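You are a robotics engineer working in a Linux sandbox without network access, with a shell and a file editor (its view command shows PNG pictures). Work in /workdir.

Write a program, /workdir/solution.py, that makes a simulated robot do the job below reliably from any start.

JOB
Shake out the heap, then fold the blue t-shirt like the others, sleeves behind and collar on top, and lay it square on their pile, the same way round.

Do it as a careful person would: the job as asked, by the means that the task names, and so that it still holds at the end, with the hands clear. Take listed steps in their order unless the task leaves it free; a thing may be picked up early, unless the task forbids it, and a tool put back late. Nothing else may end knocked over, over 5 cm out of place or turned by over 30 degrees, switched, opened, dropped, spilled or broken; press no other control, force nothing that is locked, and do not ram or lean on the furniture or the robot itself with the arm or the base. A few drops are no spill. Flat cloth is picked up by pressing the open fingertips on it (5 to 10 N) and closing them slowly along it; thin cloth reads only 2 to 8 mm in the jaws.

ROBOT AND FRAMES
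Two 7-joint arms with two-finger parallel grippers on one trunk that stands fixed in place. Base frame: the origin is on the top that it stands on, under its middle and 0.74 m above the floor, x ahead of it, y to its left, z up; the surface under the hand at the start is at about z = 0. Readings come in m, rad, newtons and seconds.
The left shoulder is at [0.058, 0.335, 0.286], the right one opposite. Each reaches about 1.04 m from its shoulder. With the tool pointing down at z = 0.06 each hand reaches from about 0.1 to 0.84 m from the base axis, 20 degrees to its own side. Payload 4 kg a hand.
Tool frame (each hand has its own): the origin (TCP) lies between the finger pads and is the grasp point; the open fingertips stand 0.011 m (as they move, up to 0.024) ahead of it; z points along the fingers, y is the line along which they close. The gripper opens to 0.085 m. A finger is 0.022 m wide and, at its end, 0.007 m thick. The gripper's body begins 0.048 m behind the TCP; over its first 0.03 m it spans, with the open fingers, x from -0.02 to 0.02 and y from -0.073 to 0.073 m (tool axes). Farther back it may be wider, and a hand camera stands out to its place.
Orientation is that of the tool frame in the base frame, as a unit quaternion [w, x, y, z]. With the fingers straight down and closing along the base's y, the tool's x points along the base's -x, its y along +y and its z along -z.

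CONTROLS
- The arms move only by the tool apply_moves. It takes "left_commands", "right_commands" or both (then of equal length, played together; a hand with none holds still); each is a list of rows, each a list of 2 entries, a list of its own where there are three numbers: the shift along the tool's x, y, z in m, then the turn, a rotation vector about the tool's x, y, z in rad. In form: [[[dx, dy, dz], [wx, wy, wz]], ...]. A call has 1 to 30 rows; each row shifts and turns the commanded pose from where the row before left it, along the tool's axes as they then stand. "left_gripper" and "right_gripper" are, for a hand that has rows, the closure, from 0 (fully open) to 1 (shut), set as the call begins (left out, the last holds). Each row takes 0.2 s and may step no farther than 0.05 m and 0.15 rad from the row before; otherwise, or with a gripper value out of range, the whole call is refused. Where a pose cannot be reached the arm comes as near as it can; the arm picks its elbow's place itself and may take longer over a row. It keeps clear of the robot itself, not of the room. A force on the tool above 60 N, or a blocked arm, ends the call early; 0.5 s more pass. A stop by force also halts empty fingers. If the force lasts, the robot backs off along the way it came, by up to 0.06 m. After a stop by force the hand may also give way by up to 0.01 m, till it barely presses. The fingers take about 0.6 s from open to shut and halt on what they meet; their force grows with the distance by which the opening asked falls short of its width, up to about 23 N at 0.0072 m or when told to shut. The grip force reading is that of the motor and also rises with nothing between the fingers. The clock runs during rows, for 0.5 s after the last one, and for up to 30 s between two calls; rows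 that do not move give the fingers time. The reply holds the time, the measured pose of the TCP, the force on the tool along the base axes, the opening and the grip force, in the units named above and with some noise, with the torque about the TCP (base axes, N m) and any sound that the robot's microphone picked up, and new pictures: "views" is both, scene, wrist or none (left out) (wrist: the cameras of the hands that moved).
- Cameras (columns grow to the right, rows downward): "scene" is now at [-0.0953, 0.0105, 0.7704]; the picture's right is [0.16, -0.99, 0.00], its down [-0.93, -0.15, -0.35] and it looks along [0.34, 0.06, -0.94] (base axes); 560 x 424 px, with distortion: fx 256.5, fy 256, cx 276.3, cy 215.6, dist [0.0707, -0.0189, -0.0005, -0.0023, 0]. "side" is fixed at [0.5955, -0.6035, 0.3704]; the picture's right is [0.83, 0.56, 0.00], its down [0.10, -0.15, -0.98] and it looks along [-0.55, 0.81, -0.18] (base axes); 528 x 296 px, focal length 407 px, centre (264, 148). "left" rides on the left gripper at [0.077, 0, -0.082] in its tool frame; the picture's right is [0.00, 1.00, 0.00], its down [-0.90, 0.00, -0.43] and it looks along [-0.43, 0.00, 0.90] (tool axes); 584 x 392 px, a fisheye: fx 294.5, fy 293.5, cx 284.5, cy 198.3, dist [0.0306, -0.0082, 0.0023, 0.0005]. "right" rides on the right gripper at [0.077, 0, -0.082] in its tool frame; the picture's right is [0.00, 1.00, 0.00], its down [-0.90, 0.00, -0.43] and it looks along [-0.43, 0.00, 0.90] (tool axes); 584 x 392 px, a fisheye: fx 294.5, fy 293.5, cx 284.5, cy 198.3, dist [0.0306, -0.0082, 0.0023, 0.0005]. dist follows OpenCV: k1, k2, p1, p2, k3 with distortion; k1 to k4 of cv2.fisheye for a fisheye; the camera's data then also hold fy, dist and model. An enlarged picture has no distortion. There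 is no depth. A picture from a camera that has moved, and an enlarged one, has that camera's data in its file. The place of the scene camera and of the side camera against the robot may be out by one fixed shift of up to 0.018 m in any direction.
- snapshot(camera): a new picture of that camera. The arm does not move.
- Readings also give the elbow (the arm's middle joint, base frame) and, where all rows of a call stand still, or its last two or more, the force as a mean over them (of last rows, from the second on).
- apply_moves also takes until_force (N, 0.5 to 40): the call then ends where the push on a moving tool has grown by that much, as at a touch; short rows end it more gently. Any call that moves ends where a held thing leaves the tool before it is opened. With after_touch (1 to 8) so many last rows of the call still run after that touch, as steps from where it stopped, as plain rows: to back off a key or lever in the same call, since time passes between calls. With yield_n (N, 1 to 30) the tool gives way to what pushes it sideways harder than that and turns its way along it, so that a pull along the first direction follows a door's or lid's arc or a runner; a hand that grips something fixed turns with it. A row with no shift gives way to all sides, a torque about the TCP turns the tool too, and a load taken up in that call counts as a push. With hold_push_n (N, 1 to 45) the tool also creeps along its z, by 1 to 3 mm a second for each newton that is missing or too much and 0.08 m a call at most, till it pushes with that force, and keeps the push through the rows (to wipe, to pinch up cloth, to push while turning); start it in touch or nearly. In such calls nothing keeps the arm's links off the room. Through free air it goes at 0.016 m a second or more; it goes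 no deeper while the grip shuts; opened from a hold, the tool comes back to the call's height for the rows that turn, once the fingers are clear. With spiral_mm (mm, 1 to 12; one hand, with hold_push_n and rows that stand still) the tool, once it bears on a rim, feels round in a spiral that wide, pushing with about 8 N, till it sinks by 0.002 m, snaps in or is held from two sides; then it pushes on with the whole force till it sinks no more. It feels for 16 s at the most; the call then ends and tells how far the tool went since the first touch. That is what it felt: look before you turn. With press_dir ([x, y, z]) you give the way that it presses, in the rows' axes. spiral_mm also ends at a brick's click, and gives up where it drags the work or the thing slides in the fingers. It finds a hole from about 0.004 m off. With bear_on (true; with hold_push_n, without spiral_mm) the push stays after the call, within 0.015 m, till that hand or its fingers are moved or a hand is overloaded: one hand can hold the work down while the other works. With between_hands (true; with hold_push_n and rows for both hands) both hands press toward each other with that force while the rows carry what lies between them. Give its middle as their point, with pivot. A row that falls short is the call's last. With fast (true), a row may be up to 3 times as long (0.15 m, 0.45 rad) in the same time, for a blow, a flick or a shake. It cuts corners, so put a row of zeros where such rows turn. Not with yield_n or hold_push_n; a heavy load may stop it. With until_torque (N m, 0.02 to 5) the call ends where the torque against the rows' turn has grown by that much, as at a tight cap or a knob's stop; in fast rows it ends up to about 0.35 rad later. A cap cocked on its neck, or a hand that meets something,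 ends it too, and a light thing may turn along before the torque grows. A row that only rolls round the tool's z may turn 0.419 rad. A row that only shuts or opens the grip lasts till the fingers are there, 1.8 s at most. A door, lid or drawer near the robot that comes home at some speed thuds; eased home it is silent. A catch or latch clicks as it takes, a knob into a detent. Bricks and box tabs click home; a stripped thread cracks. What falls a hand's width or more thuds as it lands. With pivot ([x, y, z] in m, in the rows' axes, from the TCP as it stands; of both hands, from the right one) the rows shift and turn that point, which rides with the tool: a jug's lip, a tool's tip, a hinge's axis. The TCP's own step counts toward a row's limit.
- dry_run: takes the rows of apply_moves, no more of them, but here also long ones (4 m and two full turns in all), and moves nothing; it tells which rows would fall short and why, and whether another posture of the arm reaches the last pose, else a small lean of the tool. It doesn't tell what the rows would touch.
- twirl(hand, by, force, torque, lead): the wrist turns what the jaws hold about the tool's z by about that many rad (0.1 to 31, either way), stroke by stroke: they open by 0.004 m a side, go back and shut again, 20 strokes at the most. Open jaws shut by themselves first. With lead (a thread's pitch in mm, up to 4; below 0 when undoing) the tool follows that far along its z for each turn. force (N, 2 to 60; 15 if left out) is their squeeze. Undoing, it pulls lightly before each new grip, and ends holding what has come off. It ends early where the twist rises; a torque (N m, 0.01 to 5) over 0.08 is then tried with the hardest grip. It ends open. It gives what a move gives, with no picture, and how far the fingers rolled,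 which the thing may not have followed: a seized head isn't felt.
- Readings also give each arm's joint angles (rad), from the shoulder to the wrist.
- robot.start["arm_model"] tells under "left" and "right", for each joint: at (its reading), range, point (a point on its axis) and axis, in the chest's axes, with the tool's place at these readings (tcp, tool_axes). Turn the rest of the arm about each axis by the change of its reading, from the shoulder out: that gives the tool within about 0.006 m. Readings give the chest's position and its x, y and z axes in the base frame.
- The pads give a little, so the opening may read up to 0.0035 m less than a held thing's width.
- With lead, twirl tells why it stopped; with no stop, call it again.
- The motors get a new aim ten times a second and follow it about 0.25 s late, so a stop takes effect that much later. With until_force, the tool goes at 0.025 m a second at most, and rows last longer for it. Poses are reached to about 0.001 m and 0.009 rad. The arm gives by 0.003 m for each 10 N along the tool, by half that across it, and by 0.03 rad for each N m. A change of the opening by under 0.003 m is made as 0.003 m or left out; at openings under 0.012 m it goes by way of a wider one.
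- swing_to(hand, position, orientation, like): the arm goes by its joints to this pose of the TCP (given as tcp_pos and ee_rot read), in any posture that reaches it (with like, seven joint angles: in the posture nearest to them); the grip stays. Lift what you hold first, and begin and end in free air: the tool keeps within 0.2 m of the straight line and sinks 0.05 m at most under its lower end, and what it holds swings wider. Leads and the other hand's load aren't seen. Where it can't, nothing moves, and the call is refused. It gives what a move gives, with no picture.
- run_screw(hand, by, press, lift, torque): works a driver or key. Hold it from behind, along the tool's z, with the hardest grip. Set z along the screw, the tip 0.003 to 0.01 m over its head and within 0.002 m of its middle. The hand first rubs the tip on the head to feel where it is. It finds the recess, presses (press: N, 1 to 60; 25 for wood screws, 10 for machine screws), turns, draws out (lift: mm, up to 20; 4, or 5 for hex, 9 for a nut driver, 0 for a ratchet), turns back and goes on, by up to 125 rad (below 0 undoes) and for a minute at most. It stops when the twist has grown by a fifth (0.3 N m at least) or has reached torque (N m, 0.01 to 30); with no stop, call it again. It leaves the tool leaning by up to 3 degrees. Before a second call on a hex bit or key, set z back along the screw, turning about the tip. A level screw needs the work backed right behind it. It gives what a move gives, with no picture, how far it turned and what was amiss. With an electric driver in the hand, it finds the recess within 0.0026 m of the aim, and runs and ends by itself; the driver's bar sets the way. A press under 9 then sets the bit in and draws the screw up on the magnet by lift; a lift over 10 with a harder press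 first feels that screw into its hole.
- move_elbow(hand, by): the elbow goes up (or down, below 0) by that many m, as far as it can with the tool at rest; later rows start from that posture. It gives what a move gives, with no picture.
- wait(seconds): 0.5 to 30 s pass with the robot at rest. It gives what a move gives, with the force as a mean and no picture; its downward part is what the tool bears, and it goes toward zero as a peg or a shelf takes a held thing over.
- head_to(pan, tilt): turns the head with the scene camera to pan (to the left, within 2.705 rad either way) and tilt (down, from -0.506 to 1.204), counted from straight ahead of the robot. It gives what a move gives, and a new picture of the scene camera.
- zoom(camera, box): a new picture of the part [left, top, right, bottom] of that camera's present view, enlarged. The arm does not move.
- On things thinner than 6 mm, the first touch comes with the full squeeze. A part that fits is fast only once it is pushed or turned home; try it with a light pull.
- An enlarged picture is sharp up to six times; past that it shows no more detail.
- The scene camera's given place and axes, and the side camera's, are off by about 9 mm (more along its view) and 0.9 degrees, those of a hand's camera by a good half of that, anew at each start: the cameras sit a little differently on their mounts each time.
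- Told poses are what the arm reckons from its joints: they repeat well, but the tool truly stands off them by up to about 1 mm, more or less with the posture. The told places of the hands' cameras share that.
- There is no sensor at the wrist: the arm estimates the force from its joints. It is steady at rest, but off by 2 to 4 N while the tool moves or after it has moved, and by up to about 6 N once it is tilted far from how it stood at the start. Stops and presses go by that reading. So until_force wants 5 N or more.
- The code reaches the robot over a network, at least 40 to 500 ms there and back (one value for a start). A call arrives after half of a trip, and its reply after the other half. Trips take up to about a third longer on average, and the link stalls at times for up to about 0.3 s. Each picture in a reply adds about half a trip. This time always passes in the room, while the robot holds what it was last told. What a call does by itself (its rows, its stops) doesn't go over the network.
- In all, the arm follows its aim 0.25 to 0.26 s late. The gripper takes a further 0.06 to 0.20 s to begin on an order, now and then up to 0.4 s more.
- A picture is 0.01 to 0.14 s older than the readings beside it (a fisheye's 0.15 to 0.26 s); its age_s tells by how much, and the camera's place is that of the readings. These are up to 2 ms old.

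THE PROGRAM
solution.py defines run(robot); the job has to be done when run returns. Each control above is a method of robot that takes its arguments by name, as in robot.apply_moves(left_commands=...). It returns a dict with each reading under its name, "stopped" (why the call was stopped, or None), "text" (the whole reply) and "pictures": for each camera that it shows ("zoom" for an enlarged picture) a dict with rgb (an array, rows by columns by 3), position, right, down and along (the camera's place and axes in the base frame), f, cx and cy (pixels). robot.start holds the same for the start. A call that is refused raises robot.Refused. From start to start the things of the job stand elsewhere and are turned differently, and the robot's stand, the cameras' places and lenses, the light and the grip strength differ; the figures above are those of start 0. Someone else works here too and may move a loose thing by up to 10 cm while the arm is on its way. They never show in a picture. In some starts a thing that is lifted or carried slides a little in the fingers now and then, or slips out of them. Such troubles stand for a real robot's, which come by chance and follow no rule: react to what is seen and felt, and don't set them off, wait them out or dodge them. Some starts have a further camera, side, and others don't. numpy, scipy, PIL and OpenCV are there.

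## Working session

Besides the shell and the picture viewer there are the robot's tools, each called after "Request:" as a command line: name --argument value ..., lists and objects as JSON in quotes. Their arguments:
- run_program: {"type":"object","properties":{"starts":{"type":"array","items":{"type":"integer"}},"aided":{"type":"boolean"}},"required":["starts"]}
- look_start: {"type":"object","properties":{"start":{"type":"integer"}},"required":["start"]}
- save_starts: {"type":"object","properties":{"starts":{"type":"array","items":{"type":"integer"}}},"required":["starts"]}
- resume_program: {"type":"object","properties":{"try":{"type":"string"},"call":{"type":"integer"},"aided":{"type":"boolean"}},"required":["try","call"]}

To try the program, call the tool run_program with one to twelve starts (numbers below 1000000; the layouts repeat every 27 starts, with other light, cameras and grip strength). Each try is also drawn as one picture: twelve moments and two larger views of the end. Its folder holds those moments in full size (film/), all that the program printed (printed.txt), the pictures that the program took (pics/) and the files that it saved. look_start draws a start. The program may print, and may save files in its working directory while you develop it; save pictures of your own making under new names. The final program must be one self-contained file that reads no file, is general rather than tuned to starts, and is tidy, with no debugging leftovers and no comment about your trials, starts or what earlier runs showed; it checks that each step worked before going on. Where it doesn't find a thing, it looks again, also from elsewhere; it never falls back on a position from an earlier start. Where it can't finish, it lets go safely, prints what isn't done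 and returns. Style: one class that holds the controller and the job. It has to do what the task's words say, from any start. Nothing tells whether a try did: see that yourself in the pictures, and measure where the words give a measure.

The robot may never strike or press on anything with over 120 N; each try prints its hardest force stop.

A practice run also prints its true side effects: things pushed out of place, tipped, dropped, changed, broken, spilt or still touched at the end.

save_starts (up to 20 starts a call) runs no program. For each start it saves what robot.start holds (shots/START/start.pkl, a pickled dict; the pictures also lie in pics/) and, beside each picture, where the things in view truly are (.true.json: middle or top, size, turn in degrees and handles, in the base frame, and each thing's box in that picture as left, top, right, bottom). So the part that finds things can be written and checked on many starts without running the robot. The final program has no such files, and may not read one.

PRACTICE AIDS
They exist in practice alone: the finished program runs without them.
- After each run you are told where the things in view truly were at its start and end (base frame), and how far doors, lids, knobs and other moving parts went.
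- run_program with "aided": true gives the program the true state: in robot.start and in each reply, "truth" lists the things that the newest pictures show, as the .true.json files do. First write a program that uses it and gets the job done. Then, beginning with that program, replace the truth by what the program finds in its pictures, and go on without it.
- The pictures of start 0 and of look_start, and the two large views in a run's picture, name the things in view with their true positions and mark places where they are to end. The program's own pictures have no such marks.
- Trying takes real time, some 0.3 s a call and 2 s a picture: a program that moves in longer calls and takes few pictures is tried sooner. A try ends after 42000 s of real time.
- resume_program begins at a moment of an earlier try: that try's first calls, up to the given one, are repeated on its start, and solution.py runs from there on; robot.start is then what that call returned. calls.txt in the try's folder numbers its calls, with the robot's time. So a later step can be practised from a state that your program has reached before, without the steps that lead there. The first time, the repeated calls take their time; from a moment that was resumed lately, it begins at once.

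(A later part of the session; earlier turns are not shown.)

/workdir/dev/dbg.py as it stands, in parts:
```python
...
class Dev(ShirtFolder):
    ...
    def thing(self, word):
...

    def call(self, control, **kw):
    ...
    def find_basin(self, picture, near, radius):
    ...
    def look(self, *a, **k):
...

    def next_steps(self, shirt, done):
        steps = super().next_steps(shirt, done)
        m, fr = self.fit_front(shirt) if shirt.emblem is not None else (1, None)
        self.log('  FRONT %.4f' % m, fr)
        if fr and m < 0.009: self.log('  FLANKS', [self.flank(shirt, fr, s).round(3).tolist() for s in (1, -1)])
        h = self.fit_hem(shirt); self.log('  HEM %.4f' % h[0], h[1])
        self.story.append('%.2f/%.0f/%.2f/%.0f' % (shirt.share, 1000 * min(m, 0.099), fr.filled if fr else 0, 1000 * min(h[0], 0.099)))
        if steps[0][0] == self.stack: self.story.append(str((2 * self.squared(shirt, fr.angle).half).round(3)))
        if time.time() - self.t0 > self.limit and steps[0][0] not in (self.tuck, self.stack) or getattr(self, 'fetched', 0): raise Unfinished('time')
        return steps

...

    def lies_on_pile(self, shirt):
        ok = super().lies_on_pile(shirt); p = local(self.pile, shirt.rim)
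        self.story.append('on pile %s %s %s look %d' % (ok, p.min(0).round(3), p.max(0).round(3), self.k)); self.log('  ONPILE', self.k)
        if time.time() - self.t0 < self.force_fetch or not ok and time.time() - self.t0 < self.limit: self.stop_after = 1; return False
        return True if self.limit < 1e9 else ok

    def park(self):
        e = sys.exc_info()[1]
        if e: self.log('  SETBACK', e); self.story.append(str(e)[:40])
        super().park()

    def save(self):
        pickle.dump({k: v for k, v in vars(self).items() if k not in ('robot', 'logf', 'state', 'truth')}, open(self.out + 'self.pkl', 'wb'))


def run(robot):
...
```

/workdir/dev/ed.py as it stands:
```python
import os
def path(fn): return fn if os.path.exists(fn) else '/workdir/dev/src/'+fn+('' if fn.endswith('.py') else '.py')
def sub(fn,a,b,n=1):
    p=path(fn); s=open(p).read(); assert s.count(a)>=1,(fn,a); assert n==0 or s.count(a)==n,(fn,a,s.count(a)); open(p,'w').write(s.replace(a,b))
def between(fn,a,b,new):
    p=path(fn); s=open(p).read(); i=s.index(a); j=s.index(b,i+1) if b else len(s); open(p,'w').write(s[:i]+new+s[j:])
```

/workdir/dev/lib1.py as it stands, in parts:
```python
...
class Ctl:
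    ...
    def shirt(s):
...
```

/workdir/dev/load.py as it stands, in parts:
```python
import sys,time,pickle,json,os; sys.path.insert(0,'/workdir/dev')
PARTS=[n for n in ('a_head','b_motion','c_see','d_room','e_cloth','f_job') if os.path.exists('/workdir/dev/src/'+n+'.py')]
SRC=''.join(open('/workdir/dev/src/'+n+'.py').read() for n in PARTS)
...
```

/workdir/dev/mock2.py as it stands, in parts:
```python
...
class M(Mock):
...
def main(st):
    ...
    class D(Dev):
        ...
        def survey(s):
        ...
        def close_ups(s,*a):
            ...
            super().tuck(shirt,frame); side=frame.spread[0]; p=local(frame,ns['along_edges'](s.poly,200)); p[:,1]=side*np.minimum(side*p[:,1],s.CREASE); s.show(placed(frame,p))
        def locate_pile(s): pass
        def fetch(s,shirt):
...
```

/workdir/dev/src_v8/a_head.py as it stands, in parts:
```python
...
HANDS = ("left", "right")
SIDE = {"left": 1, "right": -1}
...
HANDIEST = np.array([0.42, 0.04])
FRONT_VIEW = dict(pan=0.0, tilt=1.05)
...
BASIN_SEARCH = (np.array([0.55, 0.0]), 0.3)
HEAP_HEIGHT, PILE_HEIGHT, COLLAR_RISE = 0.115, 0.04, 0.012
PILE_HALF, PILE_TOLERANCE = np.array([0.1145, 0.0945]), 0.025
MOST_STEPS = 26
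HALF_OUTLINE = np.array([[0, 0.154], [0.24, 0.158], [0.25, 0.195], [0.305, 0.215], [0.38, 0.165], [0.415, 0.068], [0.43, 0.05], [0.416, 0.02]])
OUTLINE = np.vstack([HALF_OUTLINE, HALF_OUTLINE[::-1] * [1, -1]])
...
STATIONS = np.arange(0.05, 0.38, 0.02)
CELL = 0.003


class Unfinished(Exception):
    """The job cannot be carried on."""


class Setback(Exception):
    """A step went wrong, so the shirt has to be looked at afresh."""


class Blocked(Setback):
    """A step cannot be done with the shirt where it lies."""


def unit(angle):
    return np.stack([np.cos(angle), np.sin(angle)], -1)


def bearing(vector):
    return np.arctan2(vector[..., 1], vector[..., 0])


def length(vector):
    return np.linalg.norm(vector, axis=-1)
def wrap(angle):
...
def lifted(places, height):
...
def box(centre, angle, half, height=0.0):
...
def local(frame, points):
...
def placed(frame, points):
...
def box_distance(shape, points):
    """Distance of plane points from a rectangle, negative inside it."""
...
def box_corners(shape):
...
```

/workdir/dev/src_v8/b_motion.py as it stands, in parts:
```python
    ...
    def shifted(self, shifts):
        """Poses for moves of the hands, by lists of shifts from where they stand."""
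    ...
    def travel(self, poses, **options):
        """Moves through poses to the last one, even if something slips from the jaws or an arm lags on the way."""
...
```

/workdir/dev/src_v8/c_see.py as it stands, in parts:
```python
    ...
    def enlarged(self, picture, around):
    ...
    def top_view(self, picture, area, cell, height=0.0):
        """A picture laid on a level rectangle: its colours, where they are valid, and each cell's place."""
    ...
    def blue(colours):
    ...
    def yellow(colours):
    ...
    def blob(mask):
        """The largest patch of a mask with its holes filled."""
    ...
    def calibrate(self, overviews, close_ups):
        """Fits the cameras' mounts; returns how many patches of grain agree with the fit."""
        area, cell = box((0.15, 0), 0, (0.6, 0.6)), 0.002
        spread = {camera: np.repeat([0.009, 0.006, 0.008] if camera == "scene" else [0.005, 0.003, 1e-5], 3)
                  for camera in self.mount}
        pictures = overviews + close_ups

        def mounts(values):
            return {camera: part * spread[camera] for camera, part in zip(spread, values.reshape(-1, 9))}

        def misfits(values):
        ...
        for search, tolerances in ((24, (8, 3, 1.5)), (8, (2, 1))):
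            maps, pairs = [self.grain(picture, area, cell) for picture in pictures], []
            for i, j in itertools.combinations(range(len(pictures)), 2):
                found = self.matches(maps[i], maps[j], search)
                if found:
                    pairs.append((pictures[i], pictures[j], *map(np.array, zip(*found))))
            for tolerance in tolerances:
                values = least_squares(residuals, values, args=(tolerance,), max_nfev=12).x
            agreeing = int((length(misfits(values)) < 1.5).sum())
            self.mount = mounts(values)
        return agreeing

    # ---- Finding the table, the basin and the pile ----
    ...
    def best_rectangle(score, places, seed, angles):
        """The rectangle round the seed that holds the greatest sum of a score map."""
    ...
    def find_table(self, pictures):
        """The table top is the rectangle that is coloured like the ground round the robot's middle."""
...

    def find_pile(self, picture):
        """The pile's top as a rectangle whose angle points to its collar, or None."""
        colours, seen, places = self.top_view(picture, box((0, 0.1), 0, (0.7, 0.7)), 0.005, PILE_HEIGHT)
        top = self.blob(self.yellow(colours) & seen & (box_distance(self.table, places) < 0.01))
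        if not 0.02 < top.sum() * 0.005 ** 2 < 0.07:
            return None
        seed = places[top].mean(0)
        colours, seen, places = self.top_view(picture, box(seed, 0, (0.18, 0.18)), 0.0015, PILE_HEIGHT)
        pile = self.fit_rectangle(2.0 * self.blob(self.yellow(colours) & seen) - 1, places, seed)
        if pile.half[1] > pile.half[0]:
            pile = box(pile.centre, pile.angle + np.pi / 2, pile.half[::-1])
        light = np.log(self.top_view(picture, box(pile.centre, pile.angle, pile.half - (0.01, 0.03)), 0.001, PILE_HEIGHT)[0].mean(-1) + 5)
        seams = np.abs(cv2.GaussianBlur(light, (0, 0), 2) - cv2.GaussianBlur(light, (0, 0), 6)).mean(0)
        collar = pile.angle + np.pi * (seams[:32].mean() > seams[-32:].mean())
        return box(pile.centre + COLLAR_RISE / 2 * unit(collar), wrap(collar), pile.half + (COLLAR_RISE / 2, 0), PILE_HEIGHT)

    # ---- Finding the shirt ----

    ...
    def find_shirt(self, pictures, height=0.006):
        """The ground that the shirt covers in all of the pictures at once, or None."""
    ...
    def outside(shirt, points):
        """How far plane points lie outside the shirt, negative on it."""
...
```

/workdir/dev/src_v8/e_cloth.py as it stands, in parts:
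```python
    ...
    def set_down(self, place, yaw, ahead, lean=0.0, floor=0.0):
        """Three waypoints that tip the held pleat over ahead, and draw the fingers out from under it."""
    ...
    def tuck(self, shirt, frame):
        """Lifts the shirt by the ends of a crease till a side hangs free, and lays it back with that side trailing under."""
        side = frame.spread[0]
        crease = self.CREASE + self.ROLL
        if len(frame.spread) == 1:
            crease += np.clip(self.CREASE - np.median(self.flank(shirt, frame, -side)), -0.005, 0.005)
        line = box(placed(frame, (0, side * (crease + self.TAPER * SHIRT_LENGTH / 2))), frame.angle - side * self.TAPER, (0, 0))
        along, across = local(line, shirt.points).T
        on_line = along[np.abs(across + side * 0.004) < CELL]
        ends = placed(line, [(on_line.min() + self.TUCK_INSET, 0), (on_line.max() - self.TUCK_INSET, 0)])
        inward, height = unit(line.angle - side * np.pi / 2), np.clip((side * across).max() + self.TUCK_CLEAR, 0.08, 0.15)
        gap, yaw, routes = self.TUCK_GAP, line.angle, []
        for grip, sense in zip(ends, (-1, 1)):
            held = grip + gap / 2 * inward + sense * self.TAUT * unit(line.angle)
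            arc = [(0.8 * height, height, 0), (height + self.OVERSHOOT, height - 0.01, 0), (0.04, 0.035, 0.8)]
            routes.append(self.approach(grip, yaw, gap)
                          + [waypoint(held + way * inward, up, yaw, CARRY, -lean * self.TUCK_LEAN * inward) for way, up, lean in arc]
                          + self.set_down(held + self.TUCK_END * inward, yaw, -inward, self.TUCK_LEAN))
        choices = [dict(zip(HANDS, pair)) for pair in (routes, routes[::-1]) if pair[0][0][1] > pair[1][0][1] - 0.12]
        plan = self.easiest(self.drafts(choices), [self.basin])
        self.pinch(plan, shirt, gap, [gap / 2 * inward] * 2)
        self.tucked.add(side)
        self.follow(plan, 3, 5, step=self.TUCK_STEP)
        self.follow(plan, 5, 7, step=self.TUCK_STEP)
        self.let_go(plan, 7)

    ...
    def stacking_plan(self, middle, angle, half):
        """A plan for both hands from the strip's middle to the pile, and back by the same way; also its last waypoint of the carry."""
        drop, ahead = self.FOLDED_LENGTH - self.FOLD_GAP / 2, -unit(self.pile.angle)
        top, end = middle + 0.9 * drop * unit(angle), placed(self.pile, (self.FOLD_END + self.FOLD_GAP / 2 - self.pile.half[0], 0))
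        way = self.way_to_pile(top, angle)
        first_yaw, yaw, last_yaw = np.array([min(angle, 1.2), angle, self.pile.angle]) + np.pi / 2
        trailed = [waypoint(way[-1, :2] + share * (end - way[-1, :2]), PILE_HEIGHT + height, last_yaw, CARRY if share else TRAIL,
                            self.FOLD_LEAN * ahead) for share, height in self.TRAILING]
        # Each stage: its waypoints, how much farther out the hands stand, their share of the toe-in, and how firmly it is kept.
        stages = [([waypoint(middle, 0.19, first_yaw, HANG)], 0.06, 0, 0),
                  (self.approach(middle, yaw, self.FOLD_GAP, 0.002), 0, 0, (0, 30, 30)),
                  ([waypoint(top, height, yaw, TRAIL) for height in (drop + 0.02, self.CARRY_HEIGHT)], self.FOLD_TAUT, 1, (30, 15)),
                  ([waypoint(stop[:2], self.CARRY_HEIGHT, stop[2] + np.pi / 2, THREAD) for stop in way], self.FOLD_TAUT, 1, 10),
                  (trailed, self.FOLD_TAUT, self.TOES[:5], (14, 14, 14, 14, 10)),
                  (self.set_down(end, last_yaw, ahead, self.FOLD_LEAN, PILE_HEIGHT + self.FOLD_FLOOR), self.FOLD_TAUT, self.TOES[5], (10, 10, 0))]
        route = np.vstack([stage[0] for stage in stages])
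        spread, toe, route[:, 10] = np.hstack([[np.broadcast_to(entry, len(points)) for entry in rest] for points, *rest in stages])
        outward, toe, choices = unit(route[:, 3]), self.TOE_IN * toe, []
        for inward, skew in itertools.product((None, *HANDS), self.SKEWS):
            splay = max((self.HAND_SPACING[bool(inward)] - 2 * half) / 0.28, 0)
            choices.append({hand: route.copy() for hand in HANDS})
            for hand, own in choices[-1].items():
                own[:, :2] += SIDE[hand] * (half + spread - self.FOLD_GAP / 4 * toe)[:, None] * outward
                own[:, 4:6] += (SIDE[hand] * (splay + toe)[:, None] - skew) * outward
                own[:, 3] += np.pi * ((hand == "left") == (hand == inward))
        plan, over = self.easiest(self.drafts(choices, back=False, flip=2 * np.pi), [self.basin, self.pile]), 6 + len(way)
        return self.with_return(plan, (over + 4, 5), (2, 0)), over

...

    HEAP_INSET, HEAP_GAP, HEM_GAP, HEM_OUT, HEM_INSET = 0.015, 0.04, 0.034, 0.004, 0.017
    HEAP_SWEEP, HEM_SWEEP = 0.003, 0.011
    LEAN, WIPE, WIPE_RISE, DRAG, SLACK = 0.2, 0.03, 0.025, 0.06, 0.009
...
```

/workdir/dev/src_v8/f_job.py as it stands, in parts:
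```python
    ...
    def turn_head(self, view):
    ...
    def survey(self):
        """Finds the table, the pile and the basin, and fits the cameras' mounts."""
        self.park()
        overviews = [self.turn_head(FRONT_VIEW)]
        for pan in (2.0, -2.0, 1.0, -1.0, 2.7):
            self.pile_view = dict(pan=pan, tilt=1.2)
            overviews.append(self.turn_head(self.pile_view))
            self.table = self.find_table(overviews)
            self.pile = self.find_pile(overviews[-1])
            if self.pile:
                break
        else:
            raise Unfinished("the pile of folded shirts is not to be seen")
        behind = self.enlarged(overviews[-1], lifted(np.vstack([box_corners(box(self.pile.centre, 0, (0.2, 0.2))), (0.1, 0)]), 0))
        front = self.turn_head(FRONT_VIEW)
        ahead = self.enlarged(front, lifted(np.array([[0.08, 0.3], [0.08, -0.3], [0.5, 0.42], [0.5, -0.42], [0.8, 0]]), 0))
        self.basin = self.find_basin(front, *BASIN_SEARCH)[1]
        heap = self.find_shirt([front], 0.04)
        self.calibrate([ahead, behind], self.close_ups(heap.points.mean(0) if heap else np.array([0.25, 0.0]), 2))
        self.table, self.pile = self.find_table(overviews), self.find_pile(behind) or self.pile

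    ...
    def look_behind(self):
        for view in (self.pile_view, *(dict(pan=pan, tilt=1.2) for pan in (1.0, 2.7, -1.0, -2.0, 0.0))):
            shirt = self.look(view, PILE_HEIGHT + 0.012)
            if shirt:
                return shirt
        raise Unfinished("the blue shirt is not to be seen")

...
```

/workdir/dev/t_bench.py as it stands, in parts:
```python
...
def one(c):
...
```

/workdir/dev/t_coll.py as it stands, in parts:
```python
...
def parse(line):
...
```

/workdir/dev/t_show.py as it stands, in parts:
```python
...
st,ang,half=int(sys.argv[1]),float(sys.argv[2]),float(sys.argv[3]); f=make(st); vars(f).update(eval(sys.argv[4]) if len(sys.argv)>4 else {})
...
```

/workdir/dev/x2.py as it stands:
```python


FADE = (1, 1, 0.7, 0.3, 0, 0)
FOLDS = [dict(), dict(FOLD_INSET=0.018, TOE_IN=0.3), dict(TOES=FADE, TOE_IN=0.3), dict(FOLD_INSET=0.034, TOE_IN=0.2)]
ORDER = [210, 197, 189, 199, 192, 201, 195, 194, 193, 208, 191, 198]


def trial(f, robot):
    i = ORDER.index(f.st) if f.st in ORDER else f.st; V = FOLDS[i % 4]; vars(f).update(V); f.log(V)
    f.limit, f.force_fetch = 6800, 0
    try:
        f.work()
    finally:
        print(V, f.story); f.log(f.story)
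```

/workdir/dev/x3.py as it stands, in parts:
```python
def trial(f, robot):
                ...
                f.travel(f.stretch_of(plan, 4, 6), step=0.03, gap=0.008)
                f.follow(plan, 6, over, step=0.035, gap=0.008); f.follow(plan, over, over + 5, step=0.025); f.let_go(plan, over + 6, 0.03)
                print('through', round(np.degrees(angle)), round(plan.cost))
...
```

View /tmp/a.png

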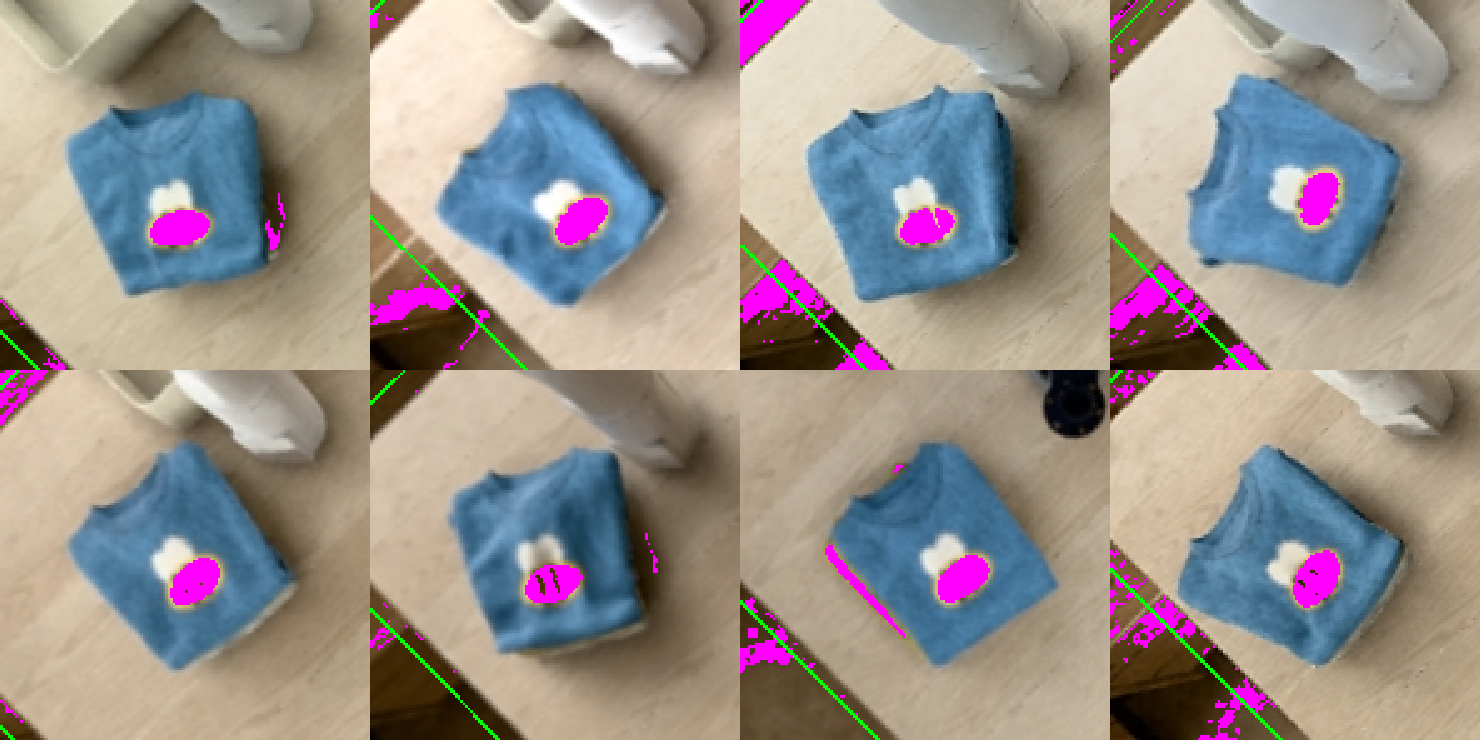

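```bash
cd /workdir/dev; export OMP_NUM_THREADS=1; cat > /tmp/e.py <<'E'
from ed import *
import re
# constants out of the class
p=path('e_cloth'); s=open(p).read(); i=s.index('\n    HEAP_INSET, HEAP_GAP'); s=s[:i]; open(p,'w').write(s)
for n in ('b_motion','c_see','d_room','e_cloth','f_job'):
    p=path(n); s=open(p).read(); s=re.sub(r'self\.([A-Z][A-Z_]+)\b',r'\1',s); open(p,'w').write(s)
sub('a_head','''HEAP_HEIGHT, PILE_HEIGHT, COLLAR_RISE = 0.115, 0.04, 0.012
PILE_HALF, PILE_TOLERANCE = np.array([0.1145, 0.0945]), 0.025
MOST_STEPS = 26
''','''HEAP_HEIGHT, COLLAR_RISE = 0.115, 0.012
PILE_HALF, PILE_HEIGHT, PILE_EDGE_HEIGHT, PACKET_EDGE_HEIGHT = np.array([0.1145, 0.0945]), 0.04, 0.031, 0.058
''')
sub('a_head','''CELL = 0.003
''','''CELL = 0.003

# Pinching: the jaws' opening, how far inside the cloth's edge they go, and how far they sweep along it as they shut.
HEAP_GAP, HEAP_INSET, HEAP_SWEEP = 0.04, 0.015, 0.003
HEM_GAP, HEM_INSET, HEM_SWEEP = 0.034, np.array([0.017, 0.013]), 0.011
TUCK_GAP, TUCK_INSET = 0.036, 0.016
FOLD_GAP, FOLD_INSET = 0.06, 0.034

# Shaking and laying down: the strokes, how far the cloth is dragged to smooth it, and how the fingers wipe off it.
STROKES, SLACK, DRAG, WIPE, WIPE_RISE = [(0.09, 0, -0.03), (0, 0, 0.015)] * 2, 0.009, 0.06, 0.03, 0.025
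LAYING_LEAN, FOLDING_LEAN = 0.2, 0.48

# Tucking a side under: the crease's distance from the middle line, its slant, and what its rounding takes up.
CREASE, TAPER, ROUNDING, OVERSHOOT, TAUT = 0.087, 0.01, 0.005, 0.028, 0.002

# Stacking. The hands toe in to keep the hanging halves from flaring; TRAILING holds shares of the way and heights.
FOLDED_LENGTH, FOLD_TAUT, TOE_IN, CARRY_HEIGHT = 0.228, 0.003, 0.2, 0.27
TRAILING = ((0, 0.196), (0.35, 0.16), (0.6, 0.12), (0.77, 0.08), (0.9, 0.04))
TOUCH_DOWN, LET_GO = np.array([PILE_HALF[0] - 0.005, 0]), np.array([0.02 - PILE_HALF[0], 0])
HAND_SPACING = (0.125, 0.158)

# What counts as neat, and how many steps are spent on it.
EDGE_TOLERANCE, STICKING_OUT, MOST_STEPS = 0.025, 0.018, 26
''')
sub('e_cloth','grips.append(corner + (HEM_INSET, -side * (HEM_GAP / 2 - HEM_OUT)))','grips.append(corner + HEM_INSET * (1, -side))')
sub('e_cloth','''        strokes = np.array([(0, 0, 0), *SHAKE * 2, (0, 0, 0), (0, 0, 0), (0, 0, 0)])
        self.travel(self.shifted({hand: strokes - (0, SIDE[hand] * SLACK, 0) for hand in HANDS}), step=0.145, fast=True)
''','''        strokes = np.array([(0, 0, 0), *STROKES, (0, 0, 0)])
        self.travel(self.shifted({hand: strokes - (0, SIDE[hand] * SLACK, 0) for hand in HANDS}), step=0.145, fast=True)
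        self.call("wait", seconds=0.5)
''')
sub('e_cloth','0.8 * LEAN * ahead), *self.set_down(end, yaw, ahead, LEAN)]','0.8 * LAYING_LEAN * ahead),\n                          *self.set_down(end, yaw, ahead, LAYING_LEAN)]')
sub('e_cloth','CREASE + ROLL','CREASE + ROUNDING')
sub('e_cloth','(side * across).max() + TUCK_CLEAR','(side * across).max() + 0.005')
sub('e_cloth','TUCK_LEAN','FOLDING_LEAN',0); sub('e_cloth','FOLD_LEAN','FOLDING_LEAN',0)
sub('e_cloth','held + TUCK_END * inward','held')
sub('e_cloth','step=TUCK_STEP','step=0.025',0)
sub('e_cloth','placed(self.pile, (self.pile.half[0] + RUN_UP, 0))','placed(self.pile, TOUCH_DOWN)')
sub('e_cloth','placed(self.pile, (FOLD_END + FOLD_GAP / 2 - self.pile.half[0], 0))','placed(self.pile, LET_GO)')
sub('e_cloth','TOES[:5]','(1, 1, 1, 1, 0.8)'); sub('e_cloth','PILE_HEIGHT + FOLD_FLOOR), FOLD_TAUT, TOES[5]','PILE_HEIGHT + 0.006), FOLD_TAUT, 0.6')
sub('e_cloth','(None, *HANDS), SKEWS)','(None, *HANDS), (0, 0.14))')
sub('e_cloth','FOLD_SWEEP * FOLD_GAP * unit','FOLD_GAP / 2 * unit'); sub('e_cloth','over + 6, FOLD_OPEN)','over + 6, FOLD_GAP / 2)')
# pile
s=open(path('c_see')).read(); i=s.index('    def find_pile'); j=s.index('    # ---- Finding the shirt')
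t=s[i:j].replace('0.005, PILE_HEIGHT)','0.005, PILE_EDGE_HEIGHT)').replace('0.0015, PILE_HEIGHT)','0.0015, PILE_EDGE_HEIGHT)').replace('0.001, PILE_HEIGHT)','0.001, PILE_EDGE_HEIGHT)')
open(path('c_see'),'w').write(s[:i]+t+s[j:])
sub('f_job','self.look(view, PILE_HEIGHT + 0.012)','self.look(view, PACKET_EDGE_HEIGHT)')
between('f_job','    def lies_on_pile','    def next_steps','''    def lies_on_pile(self, shirt):
        """Whether the shirt lies the right way round on the pile, at its size and edges, and with nothing sticking out."""
        if shirt.emblem is None or local(self.pile, shirt.emblem)[0] > 0:
            return False
        rim = local(self.pile, shirt.rim)
        overhang = np.array([rim.max(0), -rim.min(0)]) - PILE_HALF
        body = self.best_rectangle(2.0 * shirt.mask - 1, shirt.places, shirt.points.mean(0),
                                   self.pile.angle + np.radians(np.arange(-10, 11, 2)))
        colours, seen, places = self.top_view(shirt.overview, box(self.pile.centre, 0, (0.22, 0.22)), CELL, PILE_HEIGHT)
        bare = seen & self.yellow(colours) & (colours[..., 0] > 0.7 * np.median(colours[self.blue(colours), 2]))
        bare &= (self.outside(shirt, places) > 0.015) & (box_distance(self.table, places) < -0.04)
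        return (np.abs([*overhang, overhang.sum(0)]).max() < EDGE_TOLERANCE and not self.blob(bare).any()
                and box_distance(body, shirt.rim).max() < STICKING_OUT)

''')
between('f_job','        behind = self.enlarged(overviews[-1]','    def locate_pile','''        rear, ahead = (lifted(box_corners(box(place, 0, half)), 0) for place, half in ((self.pile.centre, (0.24, 0.24)), ((0.3, 0), (0.22, 0.3))))
        pictures = [self.enlarged(overviews[-1], rear)]
        between = self.turn_head(dict(self.pile_view, pan=pan / 2))
        pictures += [self.enlarged(between, rear), self.enlarged(between, ahead)]
        front = self.turn_head(FRONT_VIEW)
        pictures.append(self.enlarged(front, lifted(np.array([[0.08, 0.3], [0.08, -0.3], [0.5, 0.42], [0.5, -0.42], [0.8, 0]]), 0)))
        self.basin = self.find_basin(front, *BASIN_SEARCH)[1]
        heap = self.find_shirt([front], 0.04)
        for place in ([heap.points.mean(0)] if heap else []) + [np.array([0.2, 0.0]), HANDIEST]:
            if self.calibrate(pictures, self.close_ups(place, 2)):
                break
        self.table, self.pile = self.find_table(overviews), self.find_pile(pictures[0]) or self.pile

''')
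sub('c_see','''returns how many patches of grain agree with the fit."""''','''returns whether enough patches of grain tie the hands' cameras to the head's."""''')
sub('c_see','''            agreeing = int((length(misfits(values)) < 1.5).sum())
            self.mount = mounts(values)
        return agreeing
''','''            ties = [(one["camera"] == "scene") != (other["camera"] == "scene") for one, other, here, *_ in pairs for _ in here]
            agreeing = ((length(misfits(values)) < 1.5) & np.array(ties, bool)).sum()
            self.mount = mounts(values)
        return agreeing >= 25
''')
E
PYTHONPATH=. python3 /tmp/e.py; grep -n "self\.[A-Z]" src/*.py; grep -n "[A-Z_]\{4,\}" dbg.py mock2.py t_bench.py t_show.py | head -40; python3 t_neat.py 016 020 | cut -c1-110,170-
```

```text
dbg.py:24:            self.log(self.n, control, 'REFUSED', e); raise
dbg.py:27:        self.log('%d %s[%s] %s clock %s real %.0f/%.0f %s' % (self.n, control, rows or '', who, out.get('clock'), time.time() - t, time.time() - self.t0, 'STOP ' + out['stopped'] if out.get('stopped') else ''))
dbg.py:29:            for h in HANDS:
dbg.py:56:        self.log('  PLAN cost %.0f strain %.1f handicap %.0f' % (plan.cost, plan.strain, plan.handicap), sys._getframe(1).f_code.co_name, 'of', len(drafts), '%.1fs' % (time.time() - t), 'clear' if plan.clear else 'NOTCLEAR', self.explain(plan))
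dbg.py:57:        self.log('  DENSE', sys._getframe(1).f_code.co_name, *self.dense(plan))
dbg.py:62:        B = [self.posture(h, J[h] if h in J else self.joints(h)[None]).balls for h in HANDS]
dbg.py:63:        D = (length(B[0][:, :, None] - B[1][:, None]) - ARM_RADII[:, None] - ARM_RADII).min((1, 2))
dbg.py:74:        if miss > 0.005 or drift > 0.35: self.log('  MISS %.3f drift %.2f' % (miss, drift), {h: a.joints[plan.keys[last]].round(1).tolist() for h, a in plan.arms.items()})
dbg.py:79:        self.log('  BASIN', picture['camera'], radius, '%.4f' % score, basin.centre.round(3), round(np.degrees(basin.angle)), t and (t['centre'], t['yaw']))
dbg.py:84:        if sys._getframe(1).f_code.co_name == 'front_shows': self.log('  PRINT', found)
dbg.py:89:        if shirt is None: self.log('  LOOK none'); return None
dbg.py:91:        self.log('  LOOK', self.k, 'share %.2f' % shirt.share, 'emblem', shirt.emblem, self.thing('blue t'))
dbg.py:102:        return box(placed(shape, (COLLAR_RISE / 2, 0)), shape.angle, shape.half + (COLLAR_RISE / 2, 0))
dbg.py:107:        self.log('  FRONT %.4f' % m, fr)
dbg.py:108:        if fr and m < 0.009: self.log('  FLANKS', [self.flank(shirt, fr, s).round(3).tolist() for s in (1, -1)])
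dbg.py:118:        self.log('  STEP', step.__name__); self.story.append(step.__name__.split('_')[-1]); self.stop_after = getattr(self, 'stop_after', 0)
dbg.py:125:        self.story.append('on pile %s %s %s look %d' % (ok, p.min(0).round(3), p.max(0).round(3), self.k)); self.log('  ONPILE', self.k)
dbg.py:131:        if e: self.log('  SETBACK', e); self.story.append(str(e)[:40])
mock2.py:4:PILES={8:(-0.116,0.479,56),10:(-0.129,0.444,45),11:(-0.231,0.361,11),12:(-0.093,0.446,45),14:(-0.148,0.414,78),15:(-0.124,0.427,46),17:(-0.093,0.193,39),18:(-0.155,0.251,52),20:(-0.166,0.408,56),21:(-0.1,0.456,66),23:(-0.153,0.409,74),26:(-0.178,0.151,67),22:(-0.202,0.333,36),1:(-0.128,0.451,43),4:(-0.103,0.446,16),0:(-0.156,0.427,14),2:(-0.12,0.454,40),3:(-0.17,0.233,60),5:(-0.187,0.243,29),6:(-0.251,0.175,42),7:(-0.113,0.171,22),9:(-0.131,0.165,80),13:(-0.251,0.255,25),16:(-0.189,0.276,52),19:(-0.211,0.121,114),24:(-0.096,0.179,24),25:(-0.171,0.402,73)}
mock2.py:33:    ns={}; exec(compile(open('/workdir/solution.py').read(),'/workdir/solution.py','exec'),ns); globals().update({k:v for k,v in ns.items() if k in ('box','placed','OUTLINE','local','unit','length','bearing','lifted','HANDS','CELL','BASIN_HALF')})
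mock2.py:38:            pic=dict(pic,camera='scene'); pic['rgb']=np.full_like(pic['rgb'],150); cv2.fillPoly(pic['rgb'],[(s.project(pic,lifted(poly,0.003))*16).astype(np.int32)],(50,110,150),cv2.LINE_AA,4)
mock2.py:39:            if s.bee is not None: cv2.fillPoly(pic['rgb'],[(s.project(pic,lifted(s.bee+0.025*unit(np.arange(0,6.2,0.3)),0.003))*16).astype(np.int32)],(220,180,30),cv2.LINE_AA,4)
mock2.py:46:            s.park(); s.table=box(*L['table']); x,y,a=PILES.get(st%27,(L['table'][0][0]-0.22,L['table'][0][1]+0.27,10+st*37%90)); s.pile=box((x,y),np.radians(a),(0.11,0.089),0.04); s.pile_view=dict(pan=2,tilt=1.2)
mock2.py:48:        def find_basin(s,pic,near,r): return (1,box(*L['basin'],0.085)) if r>0.2 else (1,box(s.basin.centre,s.basin.angle,BASIN_HALF,0.085))
mock2.py:53:            if not by_hem: s.first=bool(int(os.environ.get('FACE',st%2))); return s.first
mock2.py:56:            a,b=(s.here(h) for h in HANDS); super().let_go(plan,*args)
mock2.py:59:            fr=box((a[:2]+b[:2])/2,ns['wrap'](d if unit(d)@back>0 else d+np.pi),(0,0)); s.log('  LAID %.2f %.2f %.0f'%(*fr.centre,np.degrees(fr.angle))); s.lays=getattr(s,'lays',0)+1
mock2.py:62:            s.show(placed(fr,np.vstack([h,h[::-1]*(1,-1)]) if s.lays==1 else OUTLINE-(0.02,0)))
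mock2.py:64:            super().tuck(shirt,frame); side=frame.spread[0]; p=local(frame,ns['along_edges'](s.poly,200)); p[:,1]=side*np.minimum(side*p[:,1],s.CREASE); s.show(placed(frame,p))
t_bench.py:3:HALF=float(sys.argv[1]); V=eval(sys.argv[2]) if len(sys.argv)>2 else {}
t_bench.py:4:CASES=[(st,a) for st in (8,10,12,21,0,4,19,3,9,13) for a in (75,124)]
t_bench.py:7:    B=[f.posture(h,J[h]).balls for h in HANDS]; D=(length(B[0][:,:,None]-B[1][:,None])-ARM_RADII[:,None]-ARM_RADII).min((1,2))
t_bench.py:10:    f=make(c[0]); vars(f).update(V); t=time.time(); plan,over=f.stacking_plan(np.array([0.39,0.0]),np.radians(c[1]),HALF)
t_bench.py:11:    k=plan.keys[4]; cam=[round(float(SIDE[h]*plan.arms[h].axes[k,:2,0]@unit(np.radians(c[1]+90)))) for h in HANDS]
t_bench.py:13:    roll=np.array([SIDE[h]*-(plan.arms[h].axes[:N,:2,2]*line).sum(1) for h in HANDS]); d=roll-roll[:,k:k+1]; r=lambda x:np.round(x,2).tolist()
t_bench.py:15:    return round(plan.cost),'%.0fs'%(time.time()-t),dense_gap(f,plan),cam,r(roll[:,k]),'top',r(d[:,plan.keys[5]]),'min',r(d[:,plan.keys[5]:plan.keys[over+1]].min(1)),'touch',r(d[:,plan.keys[over+1]]),'dev',[(1000*turned((a.tcp[i]+TCP_TO_TIP*a.axes[i,:,2]-plan.routes[h][i,:3])[:2],-f.pile.angle)).round().astype(int).tolist() for i in [plan.keys[over+1]] for h,a in plan.arms.items()],'over',over,Dev0.explain(f,plan)
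t_bench.py:17:    t=time.time(); R=Pool(2).map(one,CASES)
t_bench.py:18:    for c,r in zip(CASES,R): print(c,*r)
t_show.py:6:    B=[plan.arms[h].balls[i] for h in HANDS]; D=length(B[0][:,None]-B[1])-ARM_RADII[:,None]-ARM_RADII; s=''
t_show.py:7:    for h in HANDS:
016 162 over [-9 21  6 13] size [-3 34] body [210. 198.] turn -4 out 16 side 16 bare 139 emb [-49.  10.] true 
016 163 over [-4 21  9  0] size [ 5 21] body [210. 192.] turn 4 out 16 side 10 bare 200 emb [-58.  -2.] true [
016 165 over [-11  20   4  12] size [-7 32] body [210. 195.] turn 0 out 19 side 19 bare 0 emb [-46.  -2.] true
016 166 over [-12  23   8  26] size [-5 49] body [213. 216.] turn 0 out 12 side 12 bare 185 emb [-50.   1.] tr
016 167 over [-8 -5  3 13] size [-5  8] body [213. 186.] turn -2 out 8 side 7 bare 113 emb [-53.  -6.] true [[
016 170 over [-13  13   4  21] size [-9 33] body [207. 198.] turn 0 out 17 side 17 bare 0 emb [-48.  -1.] true
016 173 over [-13  19   5   9] size [-8 28] body [207. 201.] turn 0 out 10 side 10 bare 93 emb [-49.  -5.] tru
016 174 over [-15  12   5  27] size [-9 38] body [207. 189.] turn -2 out 23 side 23 bare 195 emb [-44.   0.] t
016 178 over [-10   6   8  28] size [-2 34] body [210. 201.] turn -2 out 13 side 13 bare 122 emb [-50.  -3.] t
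016 181 over [-9  4  3 21] size [-5 25] body [210. 195.] turn -2 out 13 side 13 bare 0 emb [-49.  -1.] true [[
016 183 over [-5 28  5 13] size [-1 42] body [210. 192.] turn 4 out 23 side 23 bare 154 emb [-41.  -2.] true [
016 184 over [-7 12  4 17] size [-3 29] body [210. 198.] turn -2 out 11 side 11 bare 176 emb [-45.   8.] true 
020 189 over [-5  5  0 25] size [-5 30] body [213. 195.] turn 0 out 18 side 18 bare 128 emb [-43.  -0.] true [
020 191 over [-10   3   0   8] size [-10  11] body [207. 189.] turn 0 out 9 side 9 bare 194 emb [-38.   3.] tr
020 192 over [-8 -4  1 10] size [-8  6] body [210. 186.] turn -2 out 10 side 5 bare 100 emb [-40.  -4.] true [
020 193 over [-5  4 -7 14] size [-12  18] body [204. 189.] turn -2 out 10 side 9 bare 21 emb [-34.   2.] true 
020 194 over [-5 -6  3  6] size [-2  0] body [213. 177.] turn -4 out 10 side 3 bare 115 emb [-39.  -2.] true [
020 195 over [ -8 -21  16  24] size [8 3] body [213. 180.] turn -6 out 12 side 7 bare 135 emb [-49. -19.] true
020 197 over [-13  16   3   3] size [-10  20] body [207. 189.] turn 0 out 15 side 15 bare 191 emb [-45.   2.] 
020 198 over [-8  2  4 -2] size [-4  0] body [213. 180.] turn 0 out 9 side 6 bare 0 emb [-43.  -4.] true [[-10
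020 199 over [-9 -1 -2 10] size [-11   8] body [207. 186.] turn 0 out 9 side 7 bare 101 emb [-35.  -2.] true [
020 201 over [-2 14 -2  7] size [-4 21] body [207. 195.] turn -2 out 14 side 13 bare 111 emb [-38.  11.] true 
020 210 over [-8  8  5 14] size [-3 22] body [210. 183.] turn -4 out 20 side 20 bare 83 emb [-35.  -3.] true [
```

```bash
cd /workdir/dev; export OMP_NUM_THREADS=1; sed -i 's/s\.CREASE/ns["CREASE"]/' mock2.py; sed -i 's/vars(f).update(V)/globals().update(V)/' t_bench.py t_show.py x2.py; sed -i 's/EDGE_TOLERANCE, STICKING_OUT, MOST_STEPS = 0.025,/EDGE_TOLERANCE, STICKING_OUT, MOST_STEPS = 0.023,/' src/a_head.py
python3 t_neat.py 020 | awk '{print $2,$NF}' | tr '\n' ' '
cat > x6.py <<'E'


def trial(f, robot):
    m0, cnt = f.matches, []
    def m(*a, **k):
        r = m0(*a, **k); cnt.append(len(r)); return r
    f.matches = m
    c0 = f.calibrate
    def c(*a):
        t = time.process_time(); r = c0(*a); print('cal', r, '%.0fs' % (time.process_time() - t), cnt[-28:]); return r
    f.calibrate = c
    f.survey(); f.locate_pile()
    y = f.thing('yellow'); P = box(y['centre'][:2], np.radians(y['yaw'] + 90), PILE_HALF); P.angle = f.pile.angle + wrap(2 * (P.angle - f.pile.angle)) / 2
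    print('PILE', (1000 * local(P, f.pile.centre)).round(1), round(np.degrees(f.pile.angle - P.angle), 1))
    f.save(); pickle.dump(f.truth, open('truth.pkl', 'wb'))
E
./build.sh dbg.py x6.py; python3 -c "import ast;ast.parse(open('/workdir/solution.py').read())"
```

```text
189 False 191 True 192 True 193 True 194 True 195 False 197 True 198 True 199 True 201 True 210 False 
```

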